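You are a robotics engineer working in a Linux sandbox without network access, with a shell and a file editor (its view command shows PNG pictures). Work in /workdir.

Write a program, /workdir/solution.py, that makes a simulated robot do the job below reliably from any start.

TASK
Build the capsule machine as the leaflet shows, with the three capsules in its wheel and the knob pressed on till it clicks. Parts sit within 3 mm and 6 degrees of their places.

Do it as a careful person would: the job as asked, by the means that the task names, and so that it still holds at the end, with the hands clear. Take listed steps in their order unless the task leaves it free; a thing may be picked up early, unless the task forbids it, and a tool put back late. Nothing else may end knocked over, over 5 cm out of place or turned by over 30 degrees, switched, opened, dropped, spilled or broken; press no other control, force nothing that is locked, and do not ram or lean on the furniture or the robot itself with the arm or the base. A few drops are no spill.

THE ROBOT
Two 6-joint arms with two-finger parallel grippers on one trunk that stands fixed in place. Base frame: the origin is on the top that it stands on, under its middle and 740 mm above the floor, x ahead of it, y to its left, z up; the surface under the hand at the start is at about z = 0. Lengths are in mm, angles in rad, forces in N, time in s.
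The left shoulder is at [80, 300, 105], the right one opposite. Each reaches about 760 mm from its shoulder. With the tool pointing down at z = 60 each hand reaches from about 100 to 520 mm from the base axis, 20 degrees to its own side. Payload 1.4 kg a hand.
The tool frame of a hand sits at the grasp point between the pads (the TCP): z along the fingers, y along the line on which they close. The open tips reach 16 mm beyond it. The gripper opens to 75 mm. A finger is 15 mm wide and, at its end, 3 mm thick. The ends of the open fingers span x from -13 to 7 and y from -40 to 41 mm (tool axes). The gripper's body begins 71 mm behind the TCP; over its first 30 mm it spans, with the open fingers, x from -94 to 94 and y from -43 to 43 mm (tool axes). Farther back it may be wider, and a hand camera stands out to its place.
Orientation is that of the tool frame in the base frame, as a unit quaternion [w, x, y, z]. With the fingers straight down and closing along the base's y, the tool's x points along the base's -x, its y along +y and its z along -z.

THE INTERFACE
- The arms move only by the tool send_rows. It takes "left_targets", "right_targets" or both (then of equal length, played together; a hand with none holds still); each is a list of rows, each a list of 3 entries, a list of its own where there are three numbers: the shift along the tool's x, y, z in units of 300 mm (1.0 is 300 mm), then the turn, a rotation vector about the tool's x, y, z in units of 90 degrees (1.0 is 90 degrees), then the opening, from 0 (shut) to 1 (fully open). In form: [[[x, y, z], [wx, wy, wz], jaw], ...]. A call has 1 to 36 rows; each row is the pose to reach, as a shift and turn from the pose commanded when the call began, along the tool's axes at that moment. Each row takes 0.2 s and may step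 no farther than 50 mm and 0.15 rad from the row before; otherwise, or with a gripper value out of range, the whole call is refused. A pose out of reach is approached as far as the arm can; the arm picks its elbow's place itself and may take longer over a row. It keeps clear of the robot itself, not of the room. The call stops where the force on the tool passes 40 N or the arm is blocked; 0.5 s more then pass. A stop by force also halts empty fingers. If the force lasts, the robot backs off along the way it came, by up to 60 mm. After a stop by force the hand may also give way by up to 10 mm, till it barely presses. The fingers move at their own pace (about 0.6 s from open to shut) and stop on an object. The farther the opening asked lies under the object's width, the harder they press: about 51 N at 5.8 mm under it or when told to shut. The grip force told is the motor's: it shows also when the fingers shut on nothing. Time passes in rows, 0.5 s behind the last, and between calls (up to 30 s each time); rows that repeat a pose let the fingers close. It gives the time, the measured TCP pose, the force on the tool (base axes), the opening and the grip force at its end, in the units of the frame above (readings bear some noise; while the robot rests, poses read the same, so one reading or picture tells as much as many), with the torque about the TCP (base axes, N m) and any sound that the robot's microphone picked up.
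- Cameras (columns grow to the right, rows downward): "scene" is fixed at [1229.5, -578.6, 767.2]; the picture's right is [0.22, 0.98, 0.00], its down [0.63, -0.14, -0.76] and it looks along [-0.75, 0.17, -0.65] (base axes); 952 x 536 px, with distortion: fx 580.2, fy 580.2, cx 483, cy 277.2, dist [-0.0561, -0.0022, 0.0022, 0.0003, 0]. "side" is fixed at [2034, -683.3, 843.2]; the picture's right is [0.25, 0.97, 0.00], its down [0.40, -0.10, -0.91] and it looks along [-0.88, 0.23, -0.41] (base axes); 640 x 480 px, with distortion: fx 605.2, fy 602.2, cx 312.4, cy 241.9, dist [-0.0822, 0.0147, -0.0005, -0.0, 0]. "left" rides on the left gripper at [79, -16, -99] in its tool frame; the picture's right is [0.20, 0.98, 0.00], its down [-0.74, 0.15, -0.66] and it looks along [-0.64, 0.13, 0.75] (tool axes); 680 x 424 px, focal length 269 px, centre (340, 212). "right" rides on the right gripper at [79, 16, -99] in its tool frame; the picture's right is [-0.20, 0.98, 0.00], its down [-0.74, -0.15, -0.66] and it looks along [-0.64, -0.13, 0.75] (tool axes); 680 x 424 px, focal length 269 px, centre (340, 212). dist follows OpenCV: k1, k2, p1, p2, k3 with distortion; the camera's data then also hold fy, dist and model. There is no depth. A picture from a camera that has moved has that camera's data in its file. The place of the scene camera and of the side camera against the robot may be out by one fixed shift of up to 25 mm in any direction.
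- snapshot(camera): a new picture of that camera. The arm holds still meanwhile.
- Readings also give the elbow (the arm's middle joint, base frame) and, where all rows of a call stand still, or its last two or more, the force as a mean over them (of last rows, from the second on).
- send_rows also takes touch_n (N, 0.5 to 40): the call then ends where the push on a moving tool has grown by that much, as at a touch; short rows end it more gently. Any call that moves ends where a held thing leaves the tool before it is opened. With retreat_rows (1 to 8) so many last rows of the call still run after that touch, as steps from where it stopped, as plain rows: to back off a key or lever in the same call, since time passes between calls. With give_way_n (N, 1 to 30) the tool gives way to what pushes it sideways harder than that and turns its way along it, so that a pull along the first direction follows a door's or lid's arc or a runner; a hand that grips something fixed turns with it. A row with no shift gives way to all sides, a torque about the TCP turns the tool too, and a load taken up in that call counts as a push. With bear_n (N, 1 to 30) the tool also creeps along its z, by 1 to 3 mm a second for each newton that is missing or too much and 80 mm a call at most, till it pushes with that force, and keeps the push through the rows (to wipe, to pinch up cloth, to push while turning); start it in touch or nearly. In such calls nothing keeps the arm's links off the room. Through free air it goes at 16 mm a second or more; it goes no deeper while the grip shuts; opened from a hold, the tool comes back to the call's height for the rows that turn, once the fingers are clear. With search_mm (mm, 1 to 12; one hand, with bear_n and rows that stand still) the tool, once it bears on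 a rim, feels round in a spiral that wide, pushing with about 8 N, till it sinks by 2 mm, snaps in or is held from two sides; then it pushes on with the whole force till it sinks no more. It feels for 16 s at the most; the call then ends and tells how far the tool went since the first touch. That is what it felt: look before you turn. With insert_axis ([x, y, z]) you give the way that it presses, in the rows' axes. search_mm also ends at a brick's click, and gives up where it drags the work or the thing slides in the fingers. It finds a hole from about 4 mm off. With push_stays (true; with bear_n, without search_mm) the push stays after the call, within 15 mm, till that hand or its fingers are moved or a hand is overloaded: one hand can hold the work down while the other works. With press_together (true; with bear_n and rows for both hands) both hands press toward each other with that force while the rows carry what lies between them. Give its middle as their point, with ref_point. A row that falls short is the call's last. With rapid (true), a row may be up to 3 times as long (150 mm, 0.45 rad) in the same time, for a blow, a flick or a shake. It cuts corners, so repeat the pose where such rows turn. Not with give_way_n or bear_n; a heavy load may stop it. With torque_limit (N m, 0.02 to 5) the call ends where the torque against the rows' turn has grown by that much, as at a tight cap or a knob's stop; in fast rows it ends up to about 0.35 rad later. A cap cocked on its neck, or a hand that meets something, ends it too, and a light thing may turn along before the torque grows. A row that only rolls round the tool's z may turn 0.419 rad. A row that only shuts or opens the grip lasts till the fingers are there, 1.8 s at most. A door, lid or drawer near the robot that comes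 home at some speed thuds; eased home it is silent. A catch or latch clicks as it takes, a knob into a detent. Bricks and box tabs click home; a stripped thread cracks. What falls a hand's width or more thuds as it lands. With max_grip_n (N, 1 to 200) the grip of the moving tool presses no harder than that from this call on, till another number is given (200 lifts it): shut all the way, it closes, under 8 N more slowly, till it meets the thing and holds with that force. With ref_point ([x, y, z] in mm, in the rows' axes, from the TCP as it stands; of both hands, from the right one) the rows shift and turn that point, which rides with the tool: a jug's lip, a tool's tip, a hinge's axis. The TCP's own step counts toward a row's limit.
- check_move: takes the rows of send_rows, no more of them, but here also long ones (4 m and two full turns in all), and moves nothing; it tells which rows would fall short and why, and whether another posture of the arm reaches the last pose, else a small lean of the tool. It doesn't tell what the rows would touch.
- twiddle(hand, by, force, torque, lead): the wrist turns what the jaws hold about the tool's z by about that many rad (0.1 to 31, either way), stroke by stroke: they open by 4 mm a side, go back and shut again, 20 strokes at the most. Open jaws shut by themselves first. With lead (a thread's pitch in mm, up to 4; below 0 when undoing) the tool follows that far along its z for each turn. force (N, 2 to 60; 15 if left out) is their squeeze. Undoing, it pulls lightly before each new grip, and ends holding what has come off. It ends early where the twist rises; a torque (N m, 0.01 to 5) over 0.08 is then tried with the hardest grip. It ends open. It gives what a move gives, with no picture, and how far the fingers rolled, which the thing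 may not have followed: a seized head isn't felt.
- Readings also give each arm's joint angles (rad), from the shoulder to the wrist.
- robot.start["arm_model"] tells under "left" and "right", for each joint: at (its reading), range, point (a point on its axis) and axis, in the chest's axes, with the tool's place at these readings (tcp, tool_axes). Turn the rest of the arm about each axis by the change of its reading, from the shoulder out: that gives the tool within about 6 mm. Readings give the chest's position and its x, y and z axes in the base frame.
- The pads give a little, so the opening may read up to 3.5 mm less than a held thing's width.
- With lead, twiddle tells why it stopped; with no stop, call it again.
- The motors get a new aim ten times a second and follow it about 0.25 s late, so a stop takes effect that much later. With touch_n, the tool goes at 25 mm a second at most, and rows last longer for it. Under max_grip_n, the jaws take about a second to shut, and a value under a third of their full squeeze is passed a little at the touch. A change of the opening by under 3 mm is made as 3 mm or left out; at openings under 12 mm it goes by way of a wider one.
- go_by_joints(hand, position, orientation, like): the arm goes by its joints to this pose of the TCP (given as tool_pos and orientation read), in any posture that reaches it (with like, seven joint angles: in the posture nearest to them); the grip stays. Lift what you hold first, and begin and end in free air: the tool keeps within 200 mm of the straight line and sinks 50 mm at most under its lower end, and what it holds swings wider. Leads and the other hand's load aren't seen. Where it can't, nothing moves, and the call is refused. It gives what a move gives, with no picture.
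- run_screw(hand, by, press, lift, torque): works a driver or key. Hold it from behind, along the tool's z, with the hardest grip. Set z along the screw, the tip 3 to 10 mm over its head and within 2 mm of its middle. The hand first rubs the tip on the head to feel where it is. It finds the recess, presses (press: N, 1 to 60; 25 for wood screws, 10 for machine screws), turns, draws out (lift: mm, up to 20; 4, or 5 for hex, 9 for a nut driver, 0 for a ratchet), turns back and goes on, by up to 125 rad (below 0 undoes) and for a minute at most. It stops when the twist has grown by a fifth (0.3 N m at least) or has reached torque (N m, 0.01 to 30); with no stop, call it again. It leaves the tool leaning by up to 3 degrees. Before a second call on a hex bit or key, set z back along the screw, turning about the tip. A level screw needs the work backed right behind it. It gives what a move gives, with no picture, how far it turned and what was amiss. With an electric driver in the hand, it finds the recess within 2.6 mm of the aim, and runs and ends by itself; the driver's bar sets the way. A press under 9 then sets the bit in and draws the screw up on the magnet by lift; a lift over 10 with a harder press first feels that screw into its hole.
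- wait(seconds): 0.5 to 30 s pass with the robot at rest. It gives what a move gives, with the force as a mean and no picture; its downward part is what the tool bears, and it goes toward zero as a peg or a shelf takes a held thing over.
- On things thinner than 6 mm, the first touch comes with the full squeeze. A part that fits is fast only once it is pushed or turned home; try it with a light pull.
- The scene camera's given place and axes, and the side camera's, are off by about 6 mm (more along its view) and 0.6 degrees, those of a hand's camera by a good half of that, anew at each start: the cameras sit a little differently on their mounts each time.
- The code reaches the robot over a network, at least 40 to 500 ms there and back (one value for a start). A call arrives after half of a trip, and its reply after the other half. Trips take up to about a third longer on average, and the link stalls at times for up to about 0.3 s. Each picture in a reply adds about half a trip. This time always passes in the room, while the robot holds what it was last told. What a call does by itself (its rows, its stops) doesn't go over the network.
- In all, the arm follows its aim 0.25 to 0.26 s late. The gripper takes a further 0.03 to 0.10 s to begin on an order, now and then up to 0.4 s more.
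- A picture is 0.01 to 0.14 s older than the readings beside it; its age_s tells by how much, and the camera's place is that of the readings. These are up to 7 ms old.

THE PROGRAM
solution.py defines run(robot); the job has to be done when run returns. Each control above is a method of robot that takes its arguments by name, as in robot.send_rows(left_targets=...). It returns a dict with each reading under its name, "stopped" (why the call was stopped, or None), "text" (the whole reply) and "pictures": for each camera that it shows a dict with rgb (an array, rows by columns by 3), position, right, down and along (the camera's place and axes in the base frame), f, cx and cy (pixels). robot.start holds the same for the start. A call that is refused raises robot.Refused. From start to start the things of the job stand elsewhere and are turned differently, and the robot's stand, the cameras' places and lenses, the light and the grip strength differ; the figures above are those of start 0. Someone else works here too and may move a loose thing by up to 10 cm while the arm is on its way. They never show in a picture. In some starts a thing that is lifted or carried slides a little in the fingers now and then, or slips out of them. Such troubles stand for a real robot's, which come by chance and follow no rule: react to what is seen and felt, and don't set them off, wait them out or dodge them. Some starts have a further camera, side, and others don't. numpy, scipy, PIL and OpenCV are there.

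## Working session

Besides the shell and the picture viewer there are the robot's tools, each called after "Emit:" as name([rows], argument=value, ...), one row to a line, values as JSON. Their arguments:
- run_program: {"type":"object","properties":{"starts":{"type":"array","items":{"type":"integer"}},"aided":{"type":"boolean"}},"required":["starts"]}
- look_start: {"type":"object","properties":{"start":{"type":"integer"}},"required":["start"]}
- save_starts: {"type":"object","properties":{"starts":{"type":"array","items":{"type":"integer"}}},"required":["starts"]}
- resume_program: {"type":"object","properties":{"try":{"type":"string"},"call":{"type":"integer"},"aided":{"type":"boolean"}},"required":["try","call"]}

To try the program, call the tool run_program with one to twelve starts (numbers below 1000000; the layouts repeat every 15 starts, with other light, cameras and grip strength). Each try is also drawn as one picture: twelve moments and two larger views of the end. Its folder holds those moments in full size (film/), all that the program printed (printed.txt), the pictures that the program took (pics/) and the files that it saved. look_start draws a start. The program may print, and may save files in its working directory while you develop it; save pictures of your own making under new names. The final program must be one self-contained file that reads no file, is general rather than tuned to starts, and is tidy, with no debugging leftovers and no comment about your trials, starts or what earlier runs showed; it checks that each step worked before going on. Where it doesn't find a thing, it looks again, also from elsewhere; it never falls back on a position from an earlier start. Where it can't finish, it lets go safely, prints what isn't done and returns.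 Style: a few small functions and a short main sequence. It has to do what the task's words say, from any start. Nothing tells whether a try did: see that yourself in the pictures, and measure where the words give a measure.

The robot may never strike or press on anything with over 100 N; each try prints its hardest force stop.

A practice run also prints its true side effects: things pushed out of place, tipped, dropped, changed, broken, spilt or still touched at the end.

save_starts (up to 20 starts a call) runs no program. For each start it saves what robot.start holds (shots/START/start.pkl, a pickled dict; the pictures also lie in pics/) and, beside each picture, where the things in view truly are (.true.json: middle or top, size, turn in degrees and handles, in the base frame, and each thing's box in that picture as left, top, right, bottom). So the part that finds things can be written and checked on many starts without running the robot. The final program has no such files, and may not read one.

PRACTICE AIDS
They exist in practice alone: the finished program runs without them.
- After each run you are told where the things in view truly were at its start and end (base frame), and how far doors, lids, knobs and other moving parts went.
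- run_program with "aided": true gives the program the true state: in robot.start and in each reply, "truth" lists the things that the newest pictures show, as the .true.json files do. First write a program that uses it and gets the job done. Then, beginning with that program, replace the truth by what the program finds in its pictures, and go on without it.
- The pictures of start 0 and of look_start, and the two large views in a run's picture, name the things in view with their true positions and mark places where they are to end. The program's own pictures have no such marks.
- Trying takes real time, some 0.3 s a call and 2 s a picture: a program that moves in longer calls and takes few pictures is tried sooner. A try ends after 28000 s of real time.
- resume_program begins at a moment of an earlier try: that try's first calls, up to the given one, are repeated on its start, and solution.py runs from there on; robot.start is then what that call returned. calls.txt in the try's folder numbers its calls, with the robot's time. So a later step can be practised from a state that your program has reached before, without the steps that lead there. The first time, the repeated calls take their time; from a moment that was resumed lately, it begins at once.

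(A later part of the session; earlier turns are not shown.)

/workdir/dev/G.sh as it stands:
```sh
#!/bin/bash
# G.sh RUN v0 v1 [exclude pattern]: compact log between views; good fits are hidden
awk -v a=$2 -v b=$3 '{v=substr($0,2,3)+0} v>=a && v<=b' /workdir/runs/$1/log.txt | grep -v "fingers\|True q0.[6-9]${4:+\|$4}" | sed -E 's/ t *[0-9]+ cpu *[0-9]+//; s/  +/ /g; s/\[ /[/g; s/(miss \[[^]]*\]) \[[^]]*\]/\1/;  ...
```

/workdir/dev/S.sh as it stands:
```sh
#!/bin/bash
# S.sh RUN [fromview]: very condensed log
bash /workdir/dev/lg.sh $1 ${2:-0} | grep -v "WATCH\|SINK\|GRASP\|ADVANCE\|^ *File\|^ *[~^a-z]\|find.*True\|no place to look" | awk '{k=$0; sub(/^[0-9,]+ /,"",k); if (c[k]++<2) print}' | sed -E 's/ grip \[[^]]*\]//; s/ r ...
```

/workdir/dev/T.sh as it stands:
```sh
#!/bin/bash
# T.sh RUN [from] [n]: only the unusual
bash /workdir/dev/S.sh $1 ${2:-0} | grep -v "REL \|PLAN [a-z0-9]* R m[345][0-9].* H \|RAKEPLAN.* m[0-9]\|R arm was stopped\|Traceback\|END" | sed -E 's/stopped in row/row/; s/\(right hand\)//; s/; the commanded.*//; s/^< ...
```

Emit:
run_program(starts=[152,153,158,159,70,161,162,163])

```text
start 152: the program ran to its end; ended at 1706 s after 1327 calls; force stops 0; side effects: none; picture: runs/030_start152/film.png
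truly, at the start (base frame, mm): machine housing middle [386.0, -255.0, 54.0], turned 133.0 degrees; capsule ramp middle [307.0, -19.0, 20.0], turned 142.0 degrees; catch cup middle [273.0, 64.0, 14.0], turned -92.0 degrees; deck plate middle [492.0, -480.0, 14.0], turned 49.0 degrees; dosing wheel middle [685.0, -668.0, 59.0], turned 43.0 degrees; prize capsule middle [700.0, -503.0, 15.0], turned 178.0 degrees; prize capsule middle [764.0, -571.0, 15.0], turned -140.0 degrees; prize capsule middle [764.0, -398.0, 15.0], turned -149.0 degrees; grooved post middle [203.0, 6.0, 47.0], turned 119.0 degrees; window pane middle [279.0, -95.0, 52.0], turned 135.0 degrees; grooved post middle [74.0, -118.0, 47.0], turned 147.0 degrees; window pane middle [244.0, -131.0, 52.0], turned 135.0 degrees; grooved post middle [151.0, -27.0, 47.0], turned 127.0 degrees; window pane middle [209.0, -166.0, 52.0], turned 135.0 degrees; grooved post middle [33.0, -181.0, 47.0], turned 124.0 degrees; window pane middle [173.0, -202.0, 52.0], turned 135.0 degrees
truly, at the end (base frame, mm): machine housing middle [337.0, -284.0, 54.0], turned 132.0 degrees; capsule ramp middle [348.0, -275.0, 30.0], turned 132.0 degrees; catch cup middle [394.0, -233.0, 20.0], turned 132.0 degrees; deck plate middle [315.0, -305.0, 86.0], turned 132.0 degrees; dosing wheel middle [315.0, -305.0, 139.0], turned 42.0 degrees; prize capsule middle [291.0, -280.0, 95.0], turned 155.0 degrees; prize capsule middle [289.0, -327.0, 95.0], turned -66.0 degrees; prize capsule middle [336.0, -328.0, 96.0], turned -171.0 degrees; grooved post middle [310.0, -400.0, 127.0], turned -48.0 degrees; window pane middle [279.0, -95.0, 52.0], turned 135.0 degrees; grooved post middle [410.0, -309.0, 127.0], turned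 41.0 degrees; window pane middle [244.0, -131.0, 52.0], turned 135.0 degrees; grooved post middle [219.0, -299.0, 127.0], turned 132.0 degrees; window pane middle [209.0, -166.0, 52.0], turned 135.0 degrees; grooved post middle [33.0, -181.0, 47.0], turned 124.0 degrees; window pane middle [173.0, -202.0, 52.0], turned 135.0 degrees
Stopped: no grip brings the post to its place
Not in place: post, pane, pane, pane, pane, lid, knob

start 153: the program ran to its end; ended at 2229 s after 1261 calls; force stops 0; side effects: none; picture: runs/030_start153/film.png
truly, at the start (base frame, mm): machine housing middle [392.0, -249.0, 54.0], turned 131.0 degrees; capsule ramp middle [201.0, -396.0, 20.0], turned -25.0 degrees; catch cup middle [267.0, 68.0, 14.0], turned 171.0 degrees; deck plate middle [494.0, -481.0, 14.0], turned 125.0 degrees; dosing wheel middle [645.0, -617.0, 59.0], turned -131.0 degrees; prize capsule middle [662.0, -468.0, 15.0], turned -121.0 degrees; prize capsule middle [717.0, -545.0, 15.0], turned 108.0 degrees; prize capsule middle [543.0, -647.0, 15.0], turned -126.0 degrees; grooved post middle [278.0, -28.0, 47.0], turned 98.0 degrees; window pane middle [265.0, -109.0, 52.0], turned 127.0 degrees; grooved post middle [138.0, 47.0, 47.0], turned 165.0 degrees; window pane middle [225.0, -139.0, 52.0], turned 127.0 degrees; grooved post middle [62.0, -93.0, 47.0], turned 157.0 degrees; window pane middle [185.0, -169.0, 52.0], turned 127.0 degrees; grooved post middle [-17.0, -104.0, 47.0], turned 165.0 degrees; window pane middle [145.0, -199.0, 52.0], turned 127.0 degrees
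truly, at the end (base frame, mm): machine housing middle [393.0, -248.0, 54.0], turned 131.0 degrees; capsule ramp middle [404.0, -239.0, 30.0], turned 131.0 degrees; catch cup middle [451.0, -198.0, 20.0], turned 131.0 degrees; deck plate middle [371.0, -268.0, 86.0], turned 131.0 degrees; dosing wheel middle [372.0, -268.0, 139.0], turned -139.0 degrees; prize capsule middle [340.0, -287.0, 95.0], turned -88.0 degrees; prize capsule middle [387.0, -302.0, 96.0], turned 109.0 degrees; prize capsule middle [350.0, -242.0, 95.0], turned -109.0 degrees; grooved post middle [467.0, -274.0, 127.0], turned 134.0 degrees; window pane middle [320.0, -313.0, 122.0], turned -48.0 degrees; grooved post middle [377.0, -172.0, 127.0], turned 45.0 degrees; window pane middle [416.0, -319.0, 122.0], turned -139.0 degrees; grooved post middle [364.0, -364.0, 127.0], turned 42.0 degrees; window pane middle [422.0, -223.0, 122.0], turned 131.0 degrees; grooved post middle [274.0, -262.0, 127.0], turned 131.0 degrees; window pane middle [326.0, -218.0, 122.0], turned 41.0 degrees
The capsule machine is built.

start 158: the program ran to its end; ended at 1398 s after 1110 calls; force stops 0; side effects: none; picture: runs/030_start158/film.png
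truly, at the start (base frame, mm): machine housing middle [304.0, -184.0, 54.0], turned 130.0 degrees; capsule ramp middle [424.0, -63.0, 20.0], turned 73.0 degrees; catch cup middle [367.0, 3.0, 14.0], turned -55.0 degrees; deck plate middle [418.0, -381.0, 14.0], turned -29.0 degrees; dosing wheel middle [553.0, -608.0, 59.0], turned 102.0 degrees; prize capsule middle [660.0, -389.0, 15.0], turned -113.0 degrees; prize capsule middle [480.0, -514.0, 15.0], turned -63.0 degrees; prize capsule middle [713.0, -475.0, 15.0], turned -101.0 degrees; grooved post middle [119.0, 96.0, 47.0], turned 163.0 degrees; window pane middle [207.0, -22.0, 52.0], turned 136.0 degrees; grooved post middle [204.0, 111.0, 47.0], turned 146.0 degrees; window pane middle [173.0, -58.0, 52.0], turned 136.0 degrees; grooved post middle [12.0, -147.0, 47.0], turned 172.0 degrees; window pane middle [138.0, -94.0, 52.0], turned 136.0 degrees; grooved post middle [-46.0, -71.0, 47.0], turned 141.0 degrees; window pane middle [103.0, -130.0, 52.0], turned 136.0 degrees
truly, at the end (base frame, mm): machine housing middle [257.0, -207.0, 54.0], turned 130.0 degrees; capsule ramp middle [425.0, -65.0, 20.0], turned 73.0 degrees; catch cup middle [303.0, -17.0, 14.0], turned 120.0 degrees; deck plate middle [418.0, -381.0, 14.0], turned -29.0 degrees; dosing wheel middle [553.0, -608.0, 59.0], turned 102.0 degrees; prize capsule middle [660.0, -389.0, 15.0], turned -113.0 degrees; prize capsule middle [480.0, -514.0, 15.0], turned -63.0 degrees; prize capsule middle [713.0, -475.0, 15.0], turned -101.0 degrees; grooved post middle [119.0, 96.0, 47.0], turned 163.0 degrees; window pane middle [207.0, -22.0, 52.0], turned 136.0 degrees; grooved post middle [204.0, 111.0, 47.0], turned 146.0 degrees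; window pane middle [173.0, -58.0, 52.0], turned 136.0 degrees; grooved post middle [12.0, -147.0, 47.0], turned 172.0 degrees; window pane middle [138.0, -94.0, 52.0], turned 136.0 degrees; grooved post middle [-46.0, -71.0, 47.0], turned 141.0 degrees; window pane middle [103.0, -130.0, 52.0], turned 136.0 degrees
Stopped: the cup does not go in
Not in place: cup, ramp, deck, wheel, capsule, capsule, capsule, post, post, post, post, pane, pane, pane, pane, lid, knob

start 159: the program ran to its end; ended at 1793 s after 1304 calls; force stops 0; side effects: none; picture: runs/030_start159/film.png
truly, at the start (base frame, mm): machine housing middle [308.0, -291.0, 54.0], turned 133.0 degrees; capsule ramp middle [329.0, 29.0, 20.0], turned 14.0 degrees; catch cup middle [455.0, -191.0, 14.0], turned -124.0 degrees; deck plate middle [456.0, -400.0, 14.0], turned 137.0 degrees; dosing wheel middle [666.0, -578.0, 59.0], turned 111.0 degrees; prize capsule middle [650.0, -411.0, 15.0], turned 9.0 degrees; prize capsule middle [727.0, -478.0, 15.0], turned -17.0 degrees; prize capsule middle [758.0, -414.0, 15.0], turned -176.0 degrees; grooved post middle [130.0, -20.0, 47.0], turned 104.0 degrees; window pane middle [263.0, -73.0, 52.0], turned 130.0 degrees; grooved post middle [170.0, 80.0, 47.0], turned 129.0 degrees; window pane middle [224.0, -105.0, 52.0], turned 130.0 degrees; grooved post middle [17.0, -81.0, 47.0], turned 162.0 degrees; window pane middle [186.0, -137.0, 52.0], turned 130.0 degrees; grooved post middle [99.0, 34.0, 47.0], turned 136.0 degrees; window pane middle [148.0, -169.0, 52.0], turned 130.0 degrees
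truly, at the end (base frame, mm): machine housing middle [308.0, -291.0, 54.0], turned 133.0 degrees; capsule ramp middle [318.0, -282.0, 30.0], turned 134.0 degrees; catch cup middle [364.0, -239.0, 20.0], turned 133.0 degrees; deck plate middle [287.0, -312.0, 86.0], turned 133.0 degrees; dosing wheel middle [287.0, -312.0, 139.0], turned 134.0 degrees; prize capsule middle [263.0, -287.0, 95.0], turned -27.0 degrees; prize capsule middle [254.0, -328.0, 95.0], turned 27.0 degrees; prize capsule middle [310.0, -336.0, 95.0], turned 161.0 degrees; grooved post middle [382.0, -315.0, 127.0], turned -48.0 degrees; window pane middle [332.0, -362.0, 122.0], turned 43.0 degrees; grooved post middle [190.0, -310.0, 127.0], turned 43.0 degrees; window pane middle [335.0, -265.0, 122.0], turned 133.0 degrees; grooved post middle [289.0, -216.0, 127.0], turned 43.0 degrees; window pane middle [239.0, -263.0, 122.0], turned 44.0 degrees; grooved post middle [283.0, -408.0, 127.0], turned -45.0 degrees; window pane middle [237.0, -359.0, 122.0], turned -46.0 degrees
The capsule machine is built.

start 70: the program ran to its end; ended at 2009 s after 1373 calls; force stops 0; side effects: none; picture: runs/030_start70/film.png
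truly, at the start (base frame, mm): machine housing middle [380.0, -266.0, 54.0], turned 136.0 degrees; capsule ramp middle [227.0, 90.0, 20.0], turned 6.0 degrees; catch cup middle [467.0, -111.0, 14.0], turned -34.0 degrees; deck plate middle [444.0, -470.0, 14.0], turned 126.0 degrees; dosing wheel middle [614.0, -581.0, 59.0], turned -132.0 degrees; prize capsule middle [545.0, -192.0, 15.0], turned -142.0 degrees; prize capsule middle [759.0, -545.0, 15.0], turned -54.0 degrees; prize capsule middle [715.0, -504.0, 15.0], turned -163.0 degrees; grooved post middle [170.0, 4.0, 47.0], turned 121.0 degrees; window pane middle [282.0, -55.0, 52.0], turned 136.0 degrees; grooved post middle [87.0, 10.0, 47.0], turned 160.0 degrees; window pane middle [247.0, -91.0, 52.0], turned 136.0 degrees; grooved post middle [51.0, -98.0, 47.0], turned 127.0 degrees; window pane middle [212.0, -127.0, 52.0], turned 136.0 degrees; grooved post middle [77.0, -147.0, 47.0], turned 147.0 degrees; window pane middle [177.0, -163.0, 52.0], turned 136.0 degrees
truly, at the end (base frame, mm): machine housing middle [380.0, -266.0, 54.0], turned 136.0 degrees; capsule ramp middle [390.0, -256.0, 30.0], turned 135.0 degrees; catch cup middle [433.0, -211.0, 20.0], turned 136.0 degrees; deck plate middle [359.0, -288.0, 86.0], turned 136.0 degrees; dosing wheel middle [360.0, -288.0, 139.0], turned -134.0 degrees; prize capsule middle [336.0, -311.0, 95.0], turned -100.0 degrees; prize capsule middle [382.0, -312.0, 95.0], turned -77.0 degrees; prize capsule middle [328.0, -268.0, 94.0], turned 68.0 degrees; grooved post middle [455.0, -286.0, 127.0], turned 45.0 degrees; window pane middle [407.0, -238.0, 122.0], turned 135.0 degrees; grooved post middle [360.0, -383.0, 127.0], turned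 46.0 degrees; window pane middle [407.0, -334.0, 122.0], turned -134.0 degrees; grooved post middle [263.0, -288.0, 127.0], turned 45.0 degrees; window pane middle [311.0, -240.0, 122.0], turned 45.0 degrees; grooved post middle [358.0, -191.0, 127.0], turned 139.0 degrees; window pane middle [312.0, -337.0, 122.0], turned -44.0 degrees
The capsule machine is built.

start 161: the program ran to its end; ended at 1232 s after 803 calls; force stops 0; side effects: none; picture: runs/030_start161/film.png
truly, at the start (base frame, mm): machine housing middle [439.0, -226.0, 54.0], turned -44.0 degrees; capsule ramp middle [279.0, -384.0, 20.0], turned 3.0 degrees; catch cup middle [265.0, 90.0, 14.0], turned -14.0 degrees; deck plate middle [506.0, -433.0, 14.0], turned 141.0 degrees; dosing wheel middle [729.0, -448.0, 59.0], turned 39.0 degrees; prize capsule middle [816.0, -386.0, 15.0], turned 8.0 degrees; prize capsule middle [617.0, -561.0, 15.0], turned 172.0 degrees; prize capsule middle [529.0, -591.0, 15.0], turned -89.0 degrees; grooved post middle [147.0, -46.0, 47.0], turned 125.0 degrees; window pane middle [294.0, -70.0, 52.0], turned 144.0 degrees; grooved post middle [194.0, 109.0, 47.0], turned 140.0 degrees; window pane middle [265.0, -111.0, 52.0], turned 144.0 degrees; grooved post middle [33.0, -183.0, 47.0], turned 120.0 degrees; window pane middle [235.0, -151.0, 52.0], turned 144.0 degrees; grooved post middle [137.0, 13.0, 47.0], turned 172.0 degrees; window pane middle [206.0, -192.0, 52.0], turned 144.0 degrees
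truly, at the end (base frame, mm): machine housing middle [483.0, -187.0, 54.0], turned -44.0 degrees; capsule ramp middle [473.0, -197.0, 30.0], turned -44.0 degrees; catch cup middle [429.0, -243.0, 20.0], turned -44.0 degrees; deck plate middle [504.0, -165.0, 86.0], turned -44.0 degrees; dosing wheel middle [504.0, -166.0, 139.0], turned 47.0 degrees; prize capsule middle [478.0, -142.0, 95.0], turned 17.0 degrees; prize capsule middle [526.0, -142.0, 94.0], turned -48.0 degrees; prize capsule middle [533.0, -181.0, 96.0], turned -120.0 degrees; grooved post middle [501.0, -69.0, 127.0], turned 137.0 degrees; window pane middle [294.0, -70.0, 52.0], turned 144.0 degrees; grooved post middle [599.0, -163.0, 127.0], turned 48.0 degrees; window pane middle [265.0, -111.0, 52.0], turned 144.0 degrees; grooved post middle [33.0, -183.0, 47.0], turned 120.0 degrees; window pane middle [235.0, -151.0, 52.0], turned 144.0 degrees; grooved post middle [506.0, -261.0, 127.0], turned 137.0 degrees; window pane middle [206.0, -192.0, 52.0], turned 144.0 degrees
Stopped: no grip brings the post to its place
Not in place: post, pane, pane, pane, pane, lid, knob

start 162: the program ran to its end; ended at 1608 s after 1172 calls; force stops 0; side effects: none; picture: runs/030_start162/film.png
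truly, at the start (base frame, mm): machine housing middle [323.0, -308.0, 54.0], turned 129.0 degrees; capsule ramp middle [220.0, 100.0, 20.0], turned -164.0 degrees; catch cup middle [398.0, -154.0, 14.0], turned 37.0 degrees; deck plate middle [417.0, -496.0, 14.0], turned 130.0 degrees; dosing wheel middle [546.0, -610.0, 59.0], turned 43.0 degrees; prize capsule middle [656.0, -478.0, 15.0], turned -143.0 degrees; prize capsule middle [713.0, -536.0, 15.0], turned -133.0 degrees; prize capsule middle [684.0, -616.0, 15.0], turned -137.0 degrees; grooved post middle [293.0, -37.0, 47.0], turned 150.0 degrees; window pane middle [260.0, -95.0, 52.0], turned 135.0 degrees; grooved post middle [152.0, -33.0, 47.0], turned 151.0 degrees; window pane middle [225.0, -130.0, 52.0], turned 135.0 degrees; grooved post middle [55.0, -127.0, 47.0], turned 106.0 degrees; window pane middle [189.0, -165.0, 52.0], turned 135.0 degrees; grooved post middle [2.0, -102.0, 47.0], turned 104.0 degrees; window pane middle [153.0, -200.0, 52.0], turned 135.0 degrees
truly, at the end (base frame, mm): machine housing middle [323.0, -308.0, 54.0], turned 129.0 degrees; capsule ramp middle [334.0, -300.0, 30.0], turned 129.0 degrees; catch cup middle [383.0, -261.0, 20.0], turned 129.0 degrees; deck plate middle [299.0, -327.0, 86.0], turned 129.0 degrees; dosing wheel middle [299.0, -328.0, 139.0], turned 39.0 degrees; prize capsule middle [277.0, -301.0, 95.0], turned 154.0 degrees; prize capsule middle [271.0, -348.0, 95.0], turned -83.0 degrees; prize capsule middle [324.0, -348.0, 96.0], turned 168.0 degrees; grooved post middle [204.0, -317.0, 127.0], turned 129.0 degrees; window pane middle [341.0, -380.0, 122.0], turned 39.0 degrees; grooved post middle [395.0, -338.0, 127.0], turned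 -51.0 degrees; window pane middle [352.0, -285.0, 122.0], turned 129.0 degrees; grooved post middle [310.0, -232.0, 127.0], turned 129.0 degrees; window pane middle [257.0, -275.0, 122.0], turned 39.0 degrees; grooved post middle [289.0, -423.0, 127.0], turned 129.0 degrees; window pane middle [247.0, -370.0, 122.0], turned -52.0 degrees
The capsule machine is built.

start 163: the program ran to its end; ended at 1663 s after 1221 calls; force stops 0; side effects: none; picture: runs/030_start163/film.png
truly, at the start (base frame, mm): machine housing middle [419.0, -234.0, 54.0], turned 125.0 degrees; capsule ramp middle [202.0, -410.0, 20.0], turned -134.0 degrees; catch cup middle [315.0, 8.0, 14.0], turned 139.0 degrees; deck plate middle [485.0, -446.0, 14.0], turned 133.0 degrees; dosing wheel middle [564.0, -587.0, 59.0], turned 47.0 degrees; prize capsule middle [779.0, -565.0, 15.0], turned 96.0 degrees; prize capsule middle [673.0, -470.0, 15.0], turned 158.0 degrees; prize capsule middle [811.0, -473.0, 15.0], turned 124.0 degrees; grooved post middle [166.0, -4.0, 47.0], turned 126.0 degrees; window pane middle [257.0, -81.0, 52.0], turned 137.0 degrees; grooved post middle [230.0, 60.0, 47.0], turned 104.0 degrees; window pane middle [223.0, -118.0, 52.0], turned 137.0 degrees; grooved post middle [59.0, -81.0, 47.0], turned 143.0 degrees; window pane middle [188.0, -154.0, 52.0], turned 137.0 degrees; grooved post middle [87.0, 21.0, 47.0], turned 165.0 degrees; window pane middle [154.0, -190.0, 52.0], turned 137.0 degrees
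truly, at the end (base frame, mm): machine housing middle [419.0, -234.0, 54.0], turned 125.0 degrees; capsule ramp middle [430.0, -225.0, 30.0], turned 125.0 degrees; catch cup middle [482.0, -189.0, 20.0], turned 125.0 degrees; deck plate middle [395.0, -250.0, 86.0], turned 125.0 degrees; dosing wheel middle [395.0, -251.0, 139.0], turned 126.0 degrees; prize capsule middle [366.0, -272.0, 94.0], turned -147.0 degrees; prize capsule middle [373.0, -223.0, 95.0], turned 141.0 degrees; prize capsule middle [413.0, -281.0, 95.0], turned -178.0 degrees; grooved post middle [377.0, -346.0, 127.0], turned 127.0 degrees; window pane middle [433.0, -307.0, 122.0], turned -146.0 degrees; grooved post middle [489.0, -268.0, 127.0], turned 126.0 degrees; window pane middle [450.0, -213.0, 122.0], turned 125.0 degrees; grooved post middle [299.0, -234.0, 127.0], turned 35.0 degrees; window pane middle [338.0, -289.0, 122.0], turned 125.0 degrees; grooved post middle [411.0, -156.0, 127.0], turned 35.0 degrees; window pane middle [356.0, -195.0, 122.0], turned -145.0 degrees
The capsule machine is built.
```

```bash
cd /workdir; for s in 152 161 158 153 159 70 162 163; do echo "== $s"; bash dev/T.sh 030_start$s 0 22 | cut -c1-110; done
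```

```text
== 152
9,26 find capsule0 False 
9,26 find capsule1 False 
9,26 find capsule2 False 
10,27 PLAN cup R m36 tilt 16 to table 202 114 0 0 0 60
87,332 ! cup does not go in
149,564 ! cup does not sit in its place
165,616 PLAN ramp R m25 tilt 8 to table 202 114 0 0 0 150
243,872 PLAN wheel R m42 tilt 88 to table 633 -589 0 0 0 0
293,1033 TROUBLE no clear way for the R arm
369,1282 PLAN post3 R m8 tilt 16 to table 489 -378 0 0 0 -120
371,1291 ! post is not where it was
374,1299 TROUBLE no grip brings the post to its place
377,1306 TROUBLE no grip brings the post to its place
== 161
11,33 ! cup has moved
12,39 PLAN cup left m24 tilt 8 to table 274 44 0 0 0 60
32,109 ! H has moved
47,155 PLAN ramp R m38 tilt 8 to table 348 -344 0 0 0 0
103,349 PLAN wheel R m44 tilt 88 to table 473 -537 0 0 0 0
143,480 PLAN capsule1 R m17 tilt 48 to H 0 34 120 0 0 135
161,537 PLAN capsule0 R m17 tilt 48 to H 34 0 120 0 0 0
177,592 ! R arm is held up F[ 7. -16. 11.] dq[-3.2 -2.6 -2.2 3.9 16. 3.5]
208,692 PLAN post0 left m47 tilt 48 to H -68 68 80 0 0 90
223,742 TROUBLE no grip brings the post to its place
226,753 TROUBLE no grip brings the post to its place
232,773 find post3 False 
233,776 find post3 False 
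== 158
9,27 find capsule1 False 
9,27 find capsule2 False 
9,27 find post3 False 
11,32 PLAN cup R m35 tilt 8 to table 327 -8.4 0 0 0 -120
70,241 ! cup does not go in
119,412 ! cup does not go in
== 153
9,27 find capsule1 False 
9,27 find capsule2 False 
11,33 ! cup is not where it was
37,117 PLAN ramp R m29 tilt 16 to H 0 -45 10 0 0 0
82,256 ! ramp does not go in
83,262 PLAN ramp R m25 tilt 16 to table 238 79 0 0 0 150
207,677 said ['right hand out of reach, approached as far as the arm can: row 16 (row 16: the arm wo
207,679 ! R arm is held up F[-0. -0. -1.] dq[-2.9 -5.9 2.9 4.7 1.5 1. ]
207,680 said ['right hand out of reach, approached as far as the arm can: row 3 (row 3: the arm woul
207,682 said ['left hand out of reach, approached as far as the arm can: row 5 (row 5: the arm would
270,894 PLAN pane3 left m33 tilt 64 to H 0 -68 108 0 0 180
271,898 ! pane has moved
272,905 PLAN pane2 left m33 tilt 64 to H 0 -68 108 0 0 180
275,919 ! pane is not where it was
278,929 PLAN pane1 left m33 tilt 64 to H 0 -68 108 0 0 180
373,1252 said ['heard: snap']
373,1253 PRESS knob 3.8 3.3 -3.7 0.6 -0.7 0.1 
== 159
9,27 find knob False 
9,27 find capsule0 False 
9,27 find capsule1 False 
9,27 find capsule2 False 
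10,28 PLAN cup R m37 tilt 8 to table 416 -96 0 0 0 -150
41,140 PLAN ramp R m24 tilt 8 to table 363 -43 0 0 0 -150
110,371 PLAN wheel R m39 tilt 88 to table 685 -535 0 0 0 0
133,444 PLAN capsule1 R m28 tilt 16 to H -34 0 120 0 0 -150
182,596 PLAN post2 R m28 tilt 24 to H 68 68 80 0 0 90
197,655 TROUBLE no clear way for the R arm
212,710 said ['right hand out of reach, approached as far as the arm can: row 9 (row 9: the arm woul
212,712 ! R arm is held up F[ 0. 0. -1.] dq[-19. -9.6 -9.2 0.9 10 25]
243,821 PLAN pane3 R m27 tilt 48 to H -68 0 80 0 0 90
293,997 PLAN pane2 left m32 tilt 64 to H 0 -68 108 0 0 180
379,1261 ! knob does not go in
388,1294 said ['heard: snap']
388,1295 PRESS knob 4.2 0.7 -3.4 0 -0.9 0.2 
== 70
1,2 find deck False 
1,2 find leaflet False 
1,2 find deck False 
9,26 find capsule0 False 
9,26 find capsule1 False 
9,26 find capsule2 False 
10,27 PLAN cup R m37 tilt 8 to table 416 -96 0 0 0 -150
57,185 PLAN ramp left m24 tilt 8 to table 202 114 0 0 0 120
100,342 ! wheel has moved
104,366 TROUBLE out of reach for the R arm
150,520 PLAN capsule0 R m28 tilt 8 to H -34 0 120 0 0 -150
236,803 said ['right hand out of reach, approached as far as the arm can: row 8 (row 8: the arm woul
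236,805 ! R arm is held up F[ 0. -1. -1.] dq[-23 -1.3 -18 -2.9 14 40]
389,1364 said ['heard: snap']
389,1365 PRESS knob 2.3 1.9 -5.3 0.9 -0.7 0.2 
== 162
1,2 find H False 
85,257 PLAN wheel R m44 tilt 88 to table 434 -148 0 0 0 90
142,439 ! capsule is not where it was
142,443 said ['right hand out of reach, approached as far as the arm can: row 7 (row 7: the arm woul
142,445 ! R arm is held up F[ 0. -1. 1.] dq[ 6.1 13 1.3 -10 1.1 -2.1]
161,514 said ['right hand out of reach, approached as far as the arm can: row 1 (row 1: the arm woul
161,516 said ['right hand out of reach, approached as far as the arm can: row 2 (row 2: the arm woul
161,518 said ['right hand out of reach, approached as far as the arm can: row 2 (row 2: the arm woul
161,520 said ['right hand out of reach, approached as far as the arm can: row 1 (row 1: the arm woul
161,522 said ['right hand out of reach, approached as far as the arm can: row 1 (row 1: the arm woul
162,525 said ['right hand out of reach, approached as far as the arm can: row 2 (row 2: the arm woul
162,527 ! R arm is held up F[1. 0. 1.] dq[ -0.5 -3.3 -13 14 0.1 -1.1]
278,908 PLAN pane3 R m34 tilt 8 to rack 0 -75 10 0 0 0
322,1054 said ['row 11 : the held thing left the tool
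322,1055 ! R hand has lost its load
353,1163 said ['heard: snap']
353,1164 PRESS knob 3.3 2.2 -4.8 0.6 -0.8 0.2 
== 163
9,27 find capsule0 False 
9,27 find capsule1 False 
9,27 find capsule2 False 
19,62 TROUBLE out of reach for the R arm
42,133 PLAN ramp R m24 tilt 8 to table 207 -416 0 0 0 -30
84,272 RAKEPLAN capsule0 r 772 None
87,282 ! wheel has moved
88,289 RAKEPLAN capsule0 r 773 None
94,313 RAKEPLAN capsule0 r 773 None
116,382 RAKEPLAN capsule0 r 772 None
148,474 PLAN capsule0 R m28 tilt 40 to H -34 0 110 0 0 -90
227,725 TROUBLE no clear way for the R arm
257,825 PLAN pane3 left m26 tilt 64 to H 0 68 108 0 0 180
258,829 ! pane has moved
259,835 PLAN pane2 left m32 tilt 64 to H 0 -68 108 0 0 180
364,1212 said ['heard: snap']
364,1213 PRESS knob 1.2 1.4 -5.6 0.7 -0.2 0.1 
```

```bash
cd /workdir && grep -h "said.*out of reach" runs/030*/log.txt | sed -E 's/.*\(row [0-9]+: //; s/[0-9]+/N/g' | cut -c1-160 | sort | uniq -c; cat dev/near.py; grep -n "ENVELOPE\|TRUNK" -A3 dev/src/d_arm.py | head -50
```

```text
     12 the arm would meet the other arm; short by N.N mm and N.N rad)']
import os,sys,glob;sys.path.insert(0,'/workdir/dev')
exec(open('/workdir/dev/lib.py').read())
run=sys.argv[1]
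P=np.loadtxt('/workdir/runs/%s/plays.txt'%run)
for call in map(int,sys.argv[2:]):
    c=max(int(f.split('/c')[-1][:-4]) for f in glob.glob('/workdir/runs/%s/c*.pkl'%run) if int(f.split('/c')[-1][:-4])<=call)
    sc=_load('/workdir/runs/%s/c%03d.pkl'%(run,c))['scene']
    for a in sc.arms.values():
        r=P[(P[:,0]<=call)&(P[:,1]==a.side)]
        if len(r): a.q=r[-1,15:21]*DEG;a.load=weight_torques(a.q);a.correct(np.zeros(18))
    arm=sc.arms['right' if P[P[:,0]<=call][-1,1]>0 else 'left']
    C,R=arm.outline(None,50);out=[]
    for b in sc.known():
        g=gaps(C.astype(np.float32),R,[(b.shape,b.world)]);
        for lo,hi,nm in((3,LINKS,'link'),(LINKS,LINKS+len(PALM_BALLS),'palm'),(LINKS+len(PALM_BALLS),999,'fing')):
            k=lo+g[lo:hi].argmin()
            if g[k]<25: out.append('%s %s%d %.0f @%s'%(_name(sc,b),nm,k,g[k],carry(inv(arm.tool.world),C[k][None])[0].round()))
    O,S=sc.other(arm).outline();d=cdist(C,O)-R[:,None]-S
    print(call,arm.hand,(arm.q/DEG).round(),'other %.0f'%d.min(),np.unravel_index(d.argmin(),d.shape)[0],'|','; '.join(out))
    if os.environ.get('V'):
        print(np.c_[C,R][8:LINKS].round().astype(int).tolist());print([(_name(sc,b),b.world[:2,3].round().astype(int).tolist()) for b in sc.known() if b.parent is None])
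74:ENVELOPE = np.array([[-77, 47, -67, 26], [-77, -47, -67, 26], [-10, 39, -34, 33], [-10, -39, -34, 33], [84, 17, -110, 21]])
75:TRUNK = np.vstack([balls((0, 0, 0), (0, 0, 30), 57, 2), balls((-5, 0, 100), (-195, 0, 600), 22, 18)] + [
76-    part for y in (-300, 300) for part in (balls((48, y, 0), (48, y, 71), 74, 3), balls((60, y, 110), (60, y, 135), 40, 2))])
77-
78-
--
173:        centres = carry(self.home @ chain(q)[..., 6, :, :], ENVELOPE[:, :3] * [1, self.side, 1])
174:        return (norm(centres[..., None, :] - TRUNK[:, :3], axis=-1) - ENVELOPE[:, 3:] - TRUNK[:, 3]).min((-1, -2))
175-
176-    def outline(self, links=None, opening=None, load=None):
177-        """Balls (centres, radii) that cover the links, the hand and its load, in this order."""
```

```bash
cd /workdir && bash dev/G.sh 030_start158 22 34 | head -70
```

```text
22,79 view right
22,80 move r 17 to [327 -8 42] miss [-0.2 -0.1 2.4] F [-1 -2 2]
22,81 move r 2 to [327 -7 42] miss [1 0.7 -0.5] F [2 2 1]
23,82 view right
23,83 move r 3 to [327 -8 38] miss [0.8 0.7 0.3] F [1 2 1]
24,84 view right
24,85 move r 9 to [327 -8 29] miss [0.3 -0.3 1.1] F [0 1 0]
24,86 move r 1 to [327 -8 29] miss [0.8 0.3 -0.9] F [0 -1 1]
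24,87 move r 1 to [327 -8 29] miss [-0.6 -1.5 -1.4] F [1 1 0]
24,88 move r 2 to [327 -8 29] miss [-0.2 -0.3 -0.6] F [1 0 -2]
25,89 view right
25,91 GRASP off 0.2 0.4 0.5 -0.1 -0.2 0 -> 0.1 0.2 1.3 -0.3 -0.3 0
25,92 move r 45 to [326 -9 73] miss [1.3 -0.4 -1.8] F [0 0 -1]
26,93 view right
26,93 knob None q0.00 n10 s0 | 0 0 0 0 0 0
26,95 move r 132 to [358 -130 114] miss [-2.2 0.5 0.1] F [-1 -0 0]
27,96 view scene
27,98 move l 445 to [288 -12 112] miss [1.9 -0.4 2.8] F [0 1 1]
28,99 view scene
29,100 view right
29,100 ramp None q0.00 n0 s0 | 0 0 0 0 0 0
30,101 view left
30,101 deck True q0.55 n27 s1.0 | -0.2 -0.5 0 0 0 -0.1
30,101 WATCH cup 2.8 2.2 81.4 -0.6 -1.0 1.0 | m7 
30,102 move r 3 to [358 -130 116] miss [-0.1 1.8 -0.7] F [-3 -2 -0]
30,103 move r 2 to [358 -130 116] miss [-0.6 -0.7 0.2] F [-3 -1 -2]
30,104 move r 67 to [358 -130 49] miss [2 2.4 -2.4] F [-1 0 1]
30,105 move r 4 to [358 -130 49] miss [2.4 1.7 0.7] F [-0 0 -2]
30,106 move r 3 to [358 -130 49] miss [2.2 1.7 -0.2] F [4 3 -0]
30,107 move r 3 to [358 -130 49] miss [1.9 1.2 -0.1] F [2 1 -0]
30,108 move r 2 to [358 -130 49] miss [1.8 0.8 -0.3] F [4 3 0]
31,109 view right
31,109 cup False q0.10 n15 s0.7 | 0 0 0 0 0 0
32,110 view left
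32,110 deck False q0.59 n28 s1.0 | 0 0 0 0 0 0
32,110 cup False q0.42 n143 s2.5 | 0 0 0 0 0 0
32,110 WATCH cup 1.1 -3.2 14.0 -0.9 -0.2 -0.1 | m7 
32,111 move r 3 to [358 -130 49] miss [1.5 2.6 -0.2] F [-1 -1 -1]
32,112 move r 3 to [358 -130 49] miss [1.4 2 0.4] F [-1 1 -1]
32,113 move r 2 to [358 -130 49] miss [0.9 1.7 0.7] F [3 3 1]
32,114 move r 2 to [358 -130 49] miss [0.9 1.7 -0 ] F [3 2 1]
32,115 move r 2 to [358 -130 49] miss [0.9 1.7 -0 ] F [2 3 0]
33,116 view right
33,116 cup False q0.28 n79 s1.9 | 0 0 0 0 0 0
34,117 view left
34,117 deck True q0.57 n27 s1.1 | 0 -0.1 0 0 0 0
34,117 cup False q0.35 n69 s2.7 | 0 0 0 0 0 0
34,117 WATCH cup 0.5 -3.5 15.8 -0.8 -0.1 0 | m7 
34,118 move r 3 to [358 -130 49] miss [2.6 1.5 0.8] F [2 3 1]
34,119 move r 3 to [358 -130 49] miss [1.1 1.6 0.4] F [3 3 2]
34,120 move r 2 to [358 -130 49] miss [1.7 0.4 -0.1] F [1 2 0]
34,121 move r 2 to [358 -130 49] miss [1.4 1 0.5] F [6 3 1]
34,122 move r 2 to [358 -130 49] miss [0.9 0.9 0.7] F [4 4 0]
```

```bash
cd /workdir && grep "housing" runs/030_start158/log.txt | grep "fit\|find" | sed -E 's/ t *[0-9]+ cpu *[0-9]+//; s/  +/ /g; s/housing//; s/fit //' | cut -c1-90 | awk 'NR>12' | head -32; python dev/show.py 030_start158 3 1 27:400,200,400,250o 30o 32o
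```

```text
[ 18 c 57] v18  True q0.65 n170 s2.0 | 0.8 -0.2 0.2 0.0 -0.0 -0.1
[ 19 c 68] v19  True q0.64 n151 s1.5 | 0.1 -0.1 0.2 0.1 0.0 0.2
[ 20 c 73] v20  True q0.66 n159 s2.6 | -0.4 -1.3 -0.2 -0.3 0.1 -0.3
[ 21 c 74] v21  True q0.71 n333 s1.2 | 0.1 0.1 -0.2 -0.0 -0.0 0.0
[ 21 c 74] v21  True q0.71 n333 s1.1 | 0.1 0.1 -0.2 -0.0 -0.0 0.0
[ 27 c 96] v27  True q0.70 n259 s1.1 | 0.1 0.0 -0.1 -0.0 -0.0 0.0
[ 28 c 99] v28  True q0.68 n259 s1.0 | 0.1 0.0 -0.1 -0.0 -0.0 -0.0
[ 29 c100] v29  True q0.75 n183 s2.5 | 1.1 -1.2 -0.9 -0.1 0.1 -0.3
[ 30 c101] v30  True q0.72 n265 s1.4 | 4.3 2.9 -3.0 0.4 -0.2 -0.2
[ 32 c110] v32  True q0.67 n231 s2.7 | -0.1 -0.1 0.4 0.1 0.1 0.1
[ 34 c117] v34  True q0.68 n230 s1.8 | -0.0 0.0 0.1 0.1 0.0 0.0
[ 36 c124] v36  True q0.67 n227 s2.9 | 0.2 0.2 0.1 0.0 0.0 -0.0
[ 38 c136] v38  True q0.66 n232 s2.5 | 0.1 0.1 0.1 0.0 0.0 -0.0
[ 40 c139] v40  True q0.66 n234 s2.5 | 0.1 0.1 0.0 0.0 0.0 -0.0
[ 42 c144] v42  True q0.65 n234 s2.1 | 0.1 0.1 0.0 0.0 0.0 -0.0
[ 44 c151] v44  True q0.66 n233 s3.1 | 0.1 0.1 0.0 0.0 0.0 -0.0
[ 46 c163] v46  True q0.65 n232 s2.7 | 0.1 0.1 0.0 0.0 -0.0 -0.0
[ 48 c166] v48  True q0.66 n231 s2.7 | 0.1 0.1 0.0 0.0 -0.0 -0.0
[ 50 c171] v50  True q0.65 n228 s3.2 | 0.1 0.1 0.0 0.0 0.0 -0.0
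[ 52 c177] v52  True q0.64 n236 s4.3 | 0.1 0.1 0.0 0.0 0.0 -0.0
[ 54 c181] v54  True q0.63 n236 s4.0 | 0.1 0.1 0.0 0.0 0.0 -0.0
[ 56 c195] v56  True q0.64 n239 s4.3 | 0.1 0.1 0.0 -0.0 -0.0 -0.0
[ 58 c198] v58  True q0.69 n229 s0.8 | 1.6 1.6 0.1 0.3 -0.2 0.5
[ 60 c201] v60  True q0.69 n232 s0.8 | 1.2 1.8 -0.1 0.3 -0.1 0.5
[ 62 c213] v62  True q0.67 n228 s0.8 | 1.4 1.7 -0.0 0.3 -0.2 0.4
[ 64 c216] v64  True q0.69 n230 s0.8 | 1.5 1.8 0.1 0.3 -0.2 0.4
[ 66 c227] v66  True q0.68 n228 s0.8 | 1.6 1.7 0.1 0.3 -0.2 0.4
[ 68 c230] v68  True q0.68 n231 s0.7 | 1.2 1.8 0.0 0.3 -0.1 0.4
[ 70 c240] v70  True q0.67 n230 s0.8 | 1.4 1.7 0.0 0.3 -0.1 0.4
[ 71 c247] v71  True q0.64 n269 s2.9 | 0.1 0.1 0.0 0.0 -0.0 0.0
[ 71 c247] v71  True q0.65 n268 s2.8 | 0.1 0.1 0.0 0.0 -0.0 0.0
[ 72 c249] v72  True q0.67 n260 s2.7 | 0.1 0.1 0.0 -0.0 -0.0 0.0
```

View /workdir/tmp/a.png

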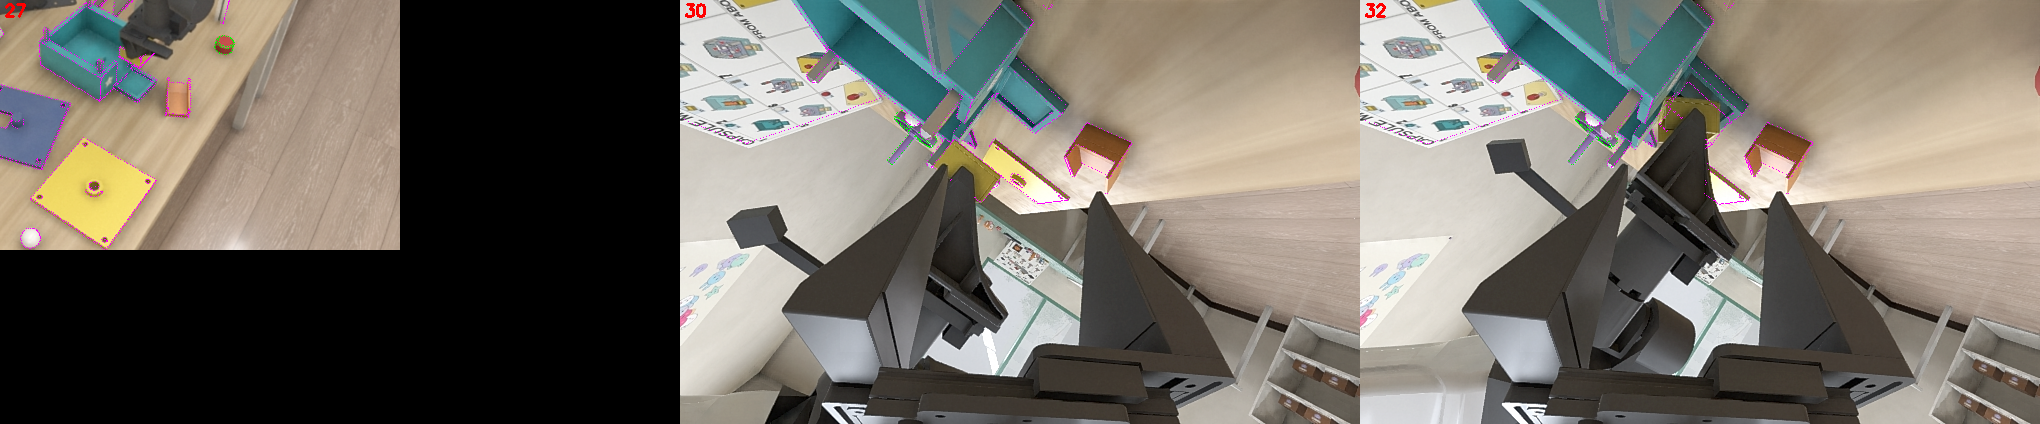

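```bash
cd /workdir && python dev/show.py 030_start158 3 2.5 32:220,40,220,220 32:220,40,220,220o 31:230,100,220,220o; python dev/near.py 030_start158 108; grep "cup" runs/030_start158/log.txt | grep "fit" | sed -E 's/ t *[0-9]+ cpu *[0-9]+//; s/  +/ /g; s/fit //' | cut -c1-90 | awk '$2>=25 && $2<=31'; grep "PLAN" runs/030_start158/log.txt runs/030_start152/log.txt | grep cup | cut -c1-160| sed -E 's/ +/ /g'
```

```text
108 right [ 29.  24.  92.  61.  -2. -12.] other 63 40 | housing fing62 17 @[  7.  29. -23.]
[ 25 c 89] v25 cup True q0.80 n247 s2.1 | -0.3 -0.3 -0.3 0.1 0.1 0.0
[ 26 c 93] v26 cup True q0.82 n224 s1.2 | -0.2 0.3 -0.9 2.1 0.4 -0.3
[ 29 c100] v29 cup True q0.79 n225 s0.2 | -0.1 0.0 0.2 -0.2 0.1 -0.1
[ 30 c101] v30 cup True q0.81 n96 s2.4 | -0.3 0.7 1.0 -0.8 -0.3 0.1
[ 31 c109] v31 cup False q0.10 n15 s0.7 | 0.0 0.0 0.0 -0.0 -0.0 0.0
runs/030_start158/log.txt:[ 11 c 32 t 111 cpu 26] PLAN cup right merit 35 tilt 8 grip [-0. -1. 29.] to table 327.5 -8.4 0.0 -0.0 -0.0 -120.0
runs/030_start158/log.txt:[ 21 c 74 t 170 cpu 30] PLAN cup right merit 45 tilt 0 grip [ 0. 0. 29.] to housing 0.0 -107.0 6.0 0.0 0.0 0.0
runs/030_start158/log.txt:[ 71 c247 t 384 cpu 49] PLAN cup right merit 45 tilt 2 grip [ 0. 1. 28.] to housing 0.0 -107.0 6.0 0.0 0.0 0.0
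runs/030_start158/log.txt:[120 c418 t 583 cpu 69] PLAN cup right merit 45 tilt 2 grip [ 0. 1. 28.] to housing 0.0 -107.0 6.0 0.0 0.0 0.0
runs/030_start158/log.txt:[165 c575 t 770 cpu 89] PLAN cup right merit 45 tilt 2 grip [ 0. 1. 28.] to housing 0.0 -107.0 6.0 0.0 0.0 0.0
runs/030_start158/log.txt:[214 c739 t 958 cpu110] PLAN cup right merit 45 tilt 2 grip [ 0. 1. 28.] to housing 0.0 -107.0 6.0 0.0 0.0 0.0
runs/030_start158/log.txt:[261 c894 t1142 cpu130] PLAN cup right merit 45 tilt 2 grip [ 0. 1. 28.] to housing 0.0 -107.0 6.0 0.0 0.0 0.0
runs/030_start152/log.txt:[ 10 c 27 t 69 cpu 24] PLAN cup right merit 36 tilt 16 grip [-0. -2. 29.] to table 202.7 114.2 0.0 0.0 0.0 60.0
runs/030_start152/log.txt:[ 20 c 75 t 141 cpu 26] PLAN cup right merit 45 tilt 0 grip [ 0. 0. 29.] to housing 0.0 -107.0 6.0 0.0 0.0 0.0
runs/030_start152/log.txt:[ 88 c338 t 403 cpu 56] PLAN cup right merit 50 tilt 0 grip [ 0. -0. 29.] to housing 0.0 -107.0 6.0 0.0 0.0 0.0
runs/030_start152/log.txt:[150 c571 t 637 cpu 80] PLAN cup right merit 39 tilt 8 grip [ 0. 1. 29.] to housing 0.0 -107.0 6.0 0.0 0.0 0.0
```

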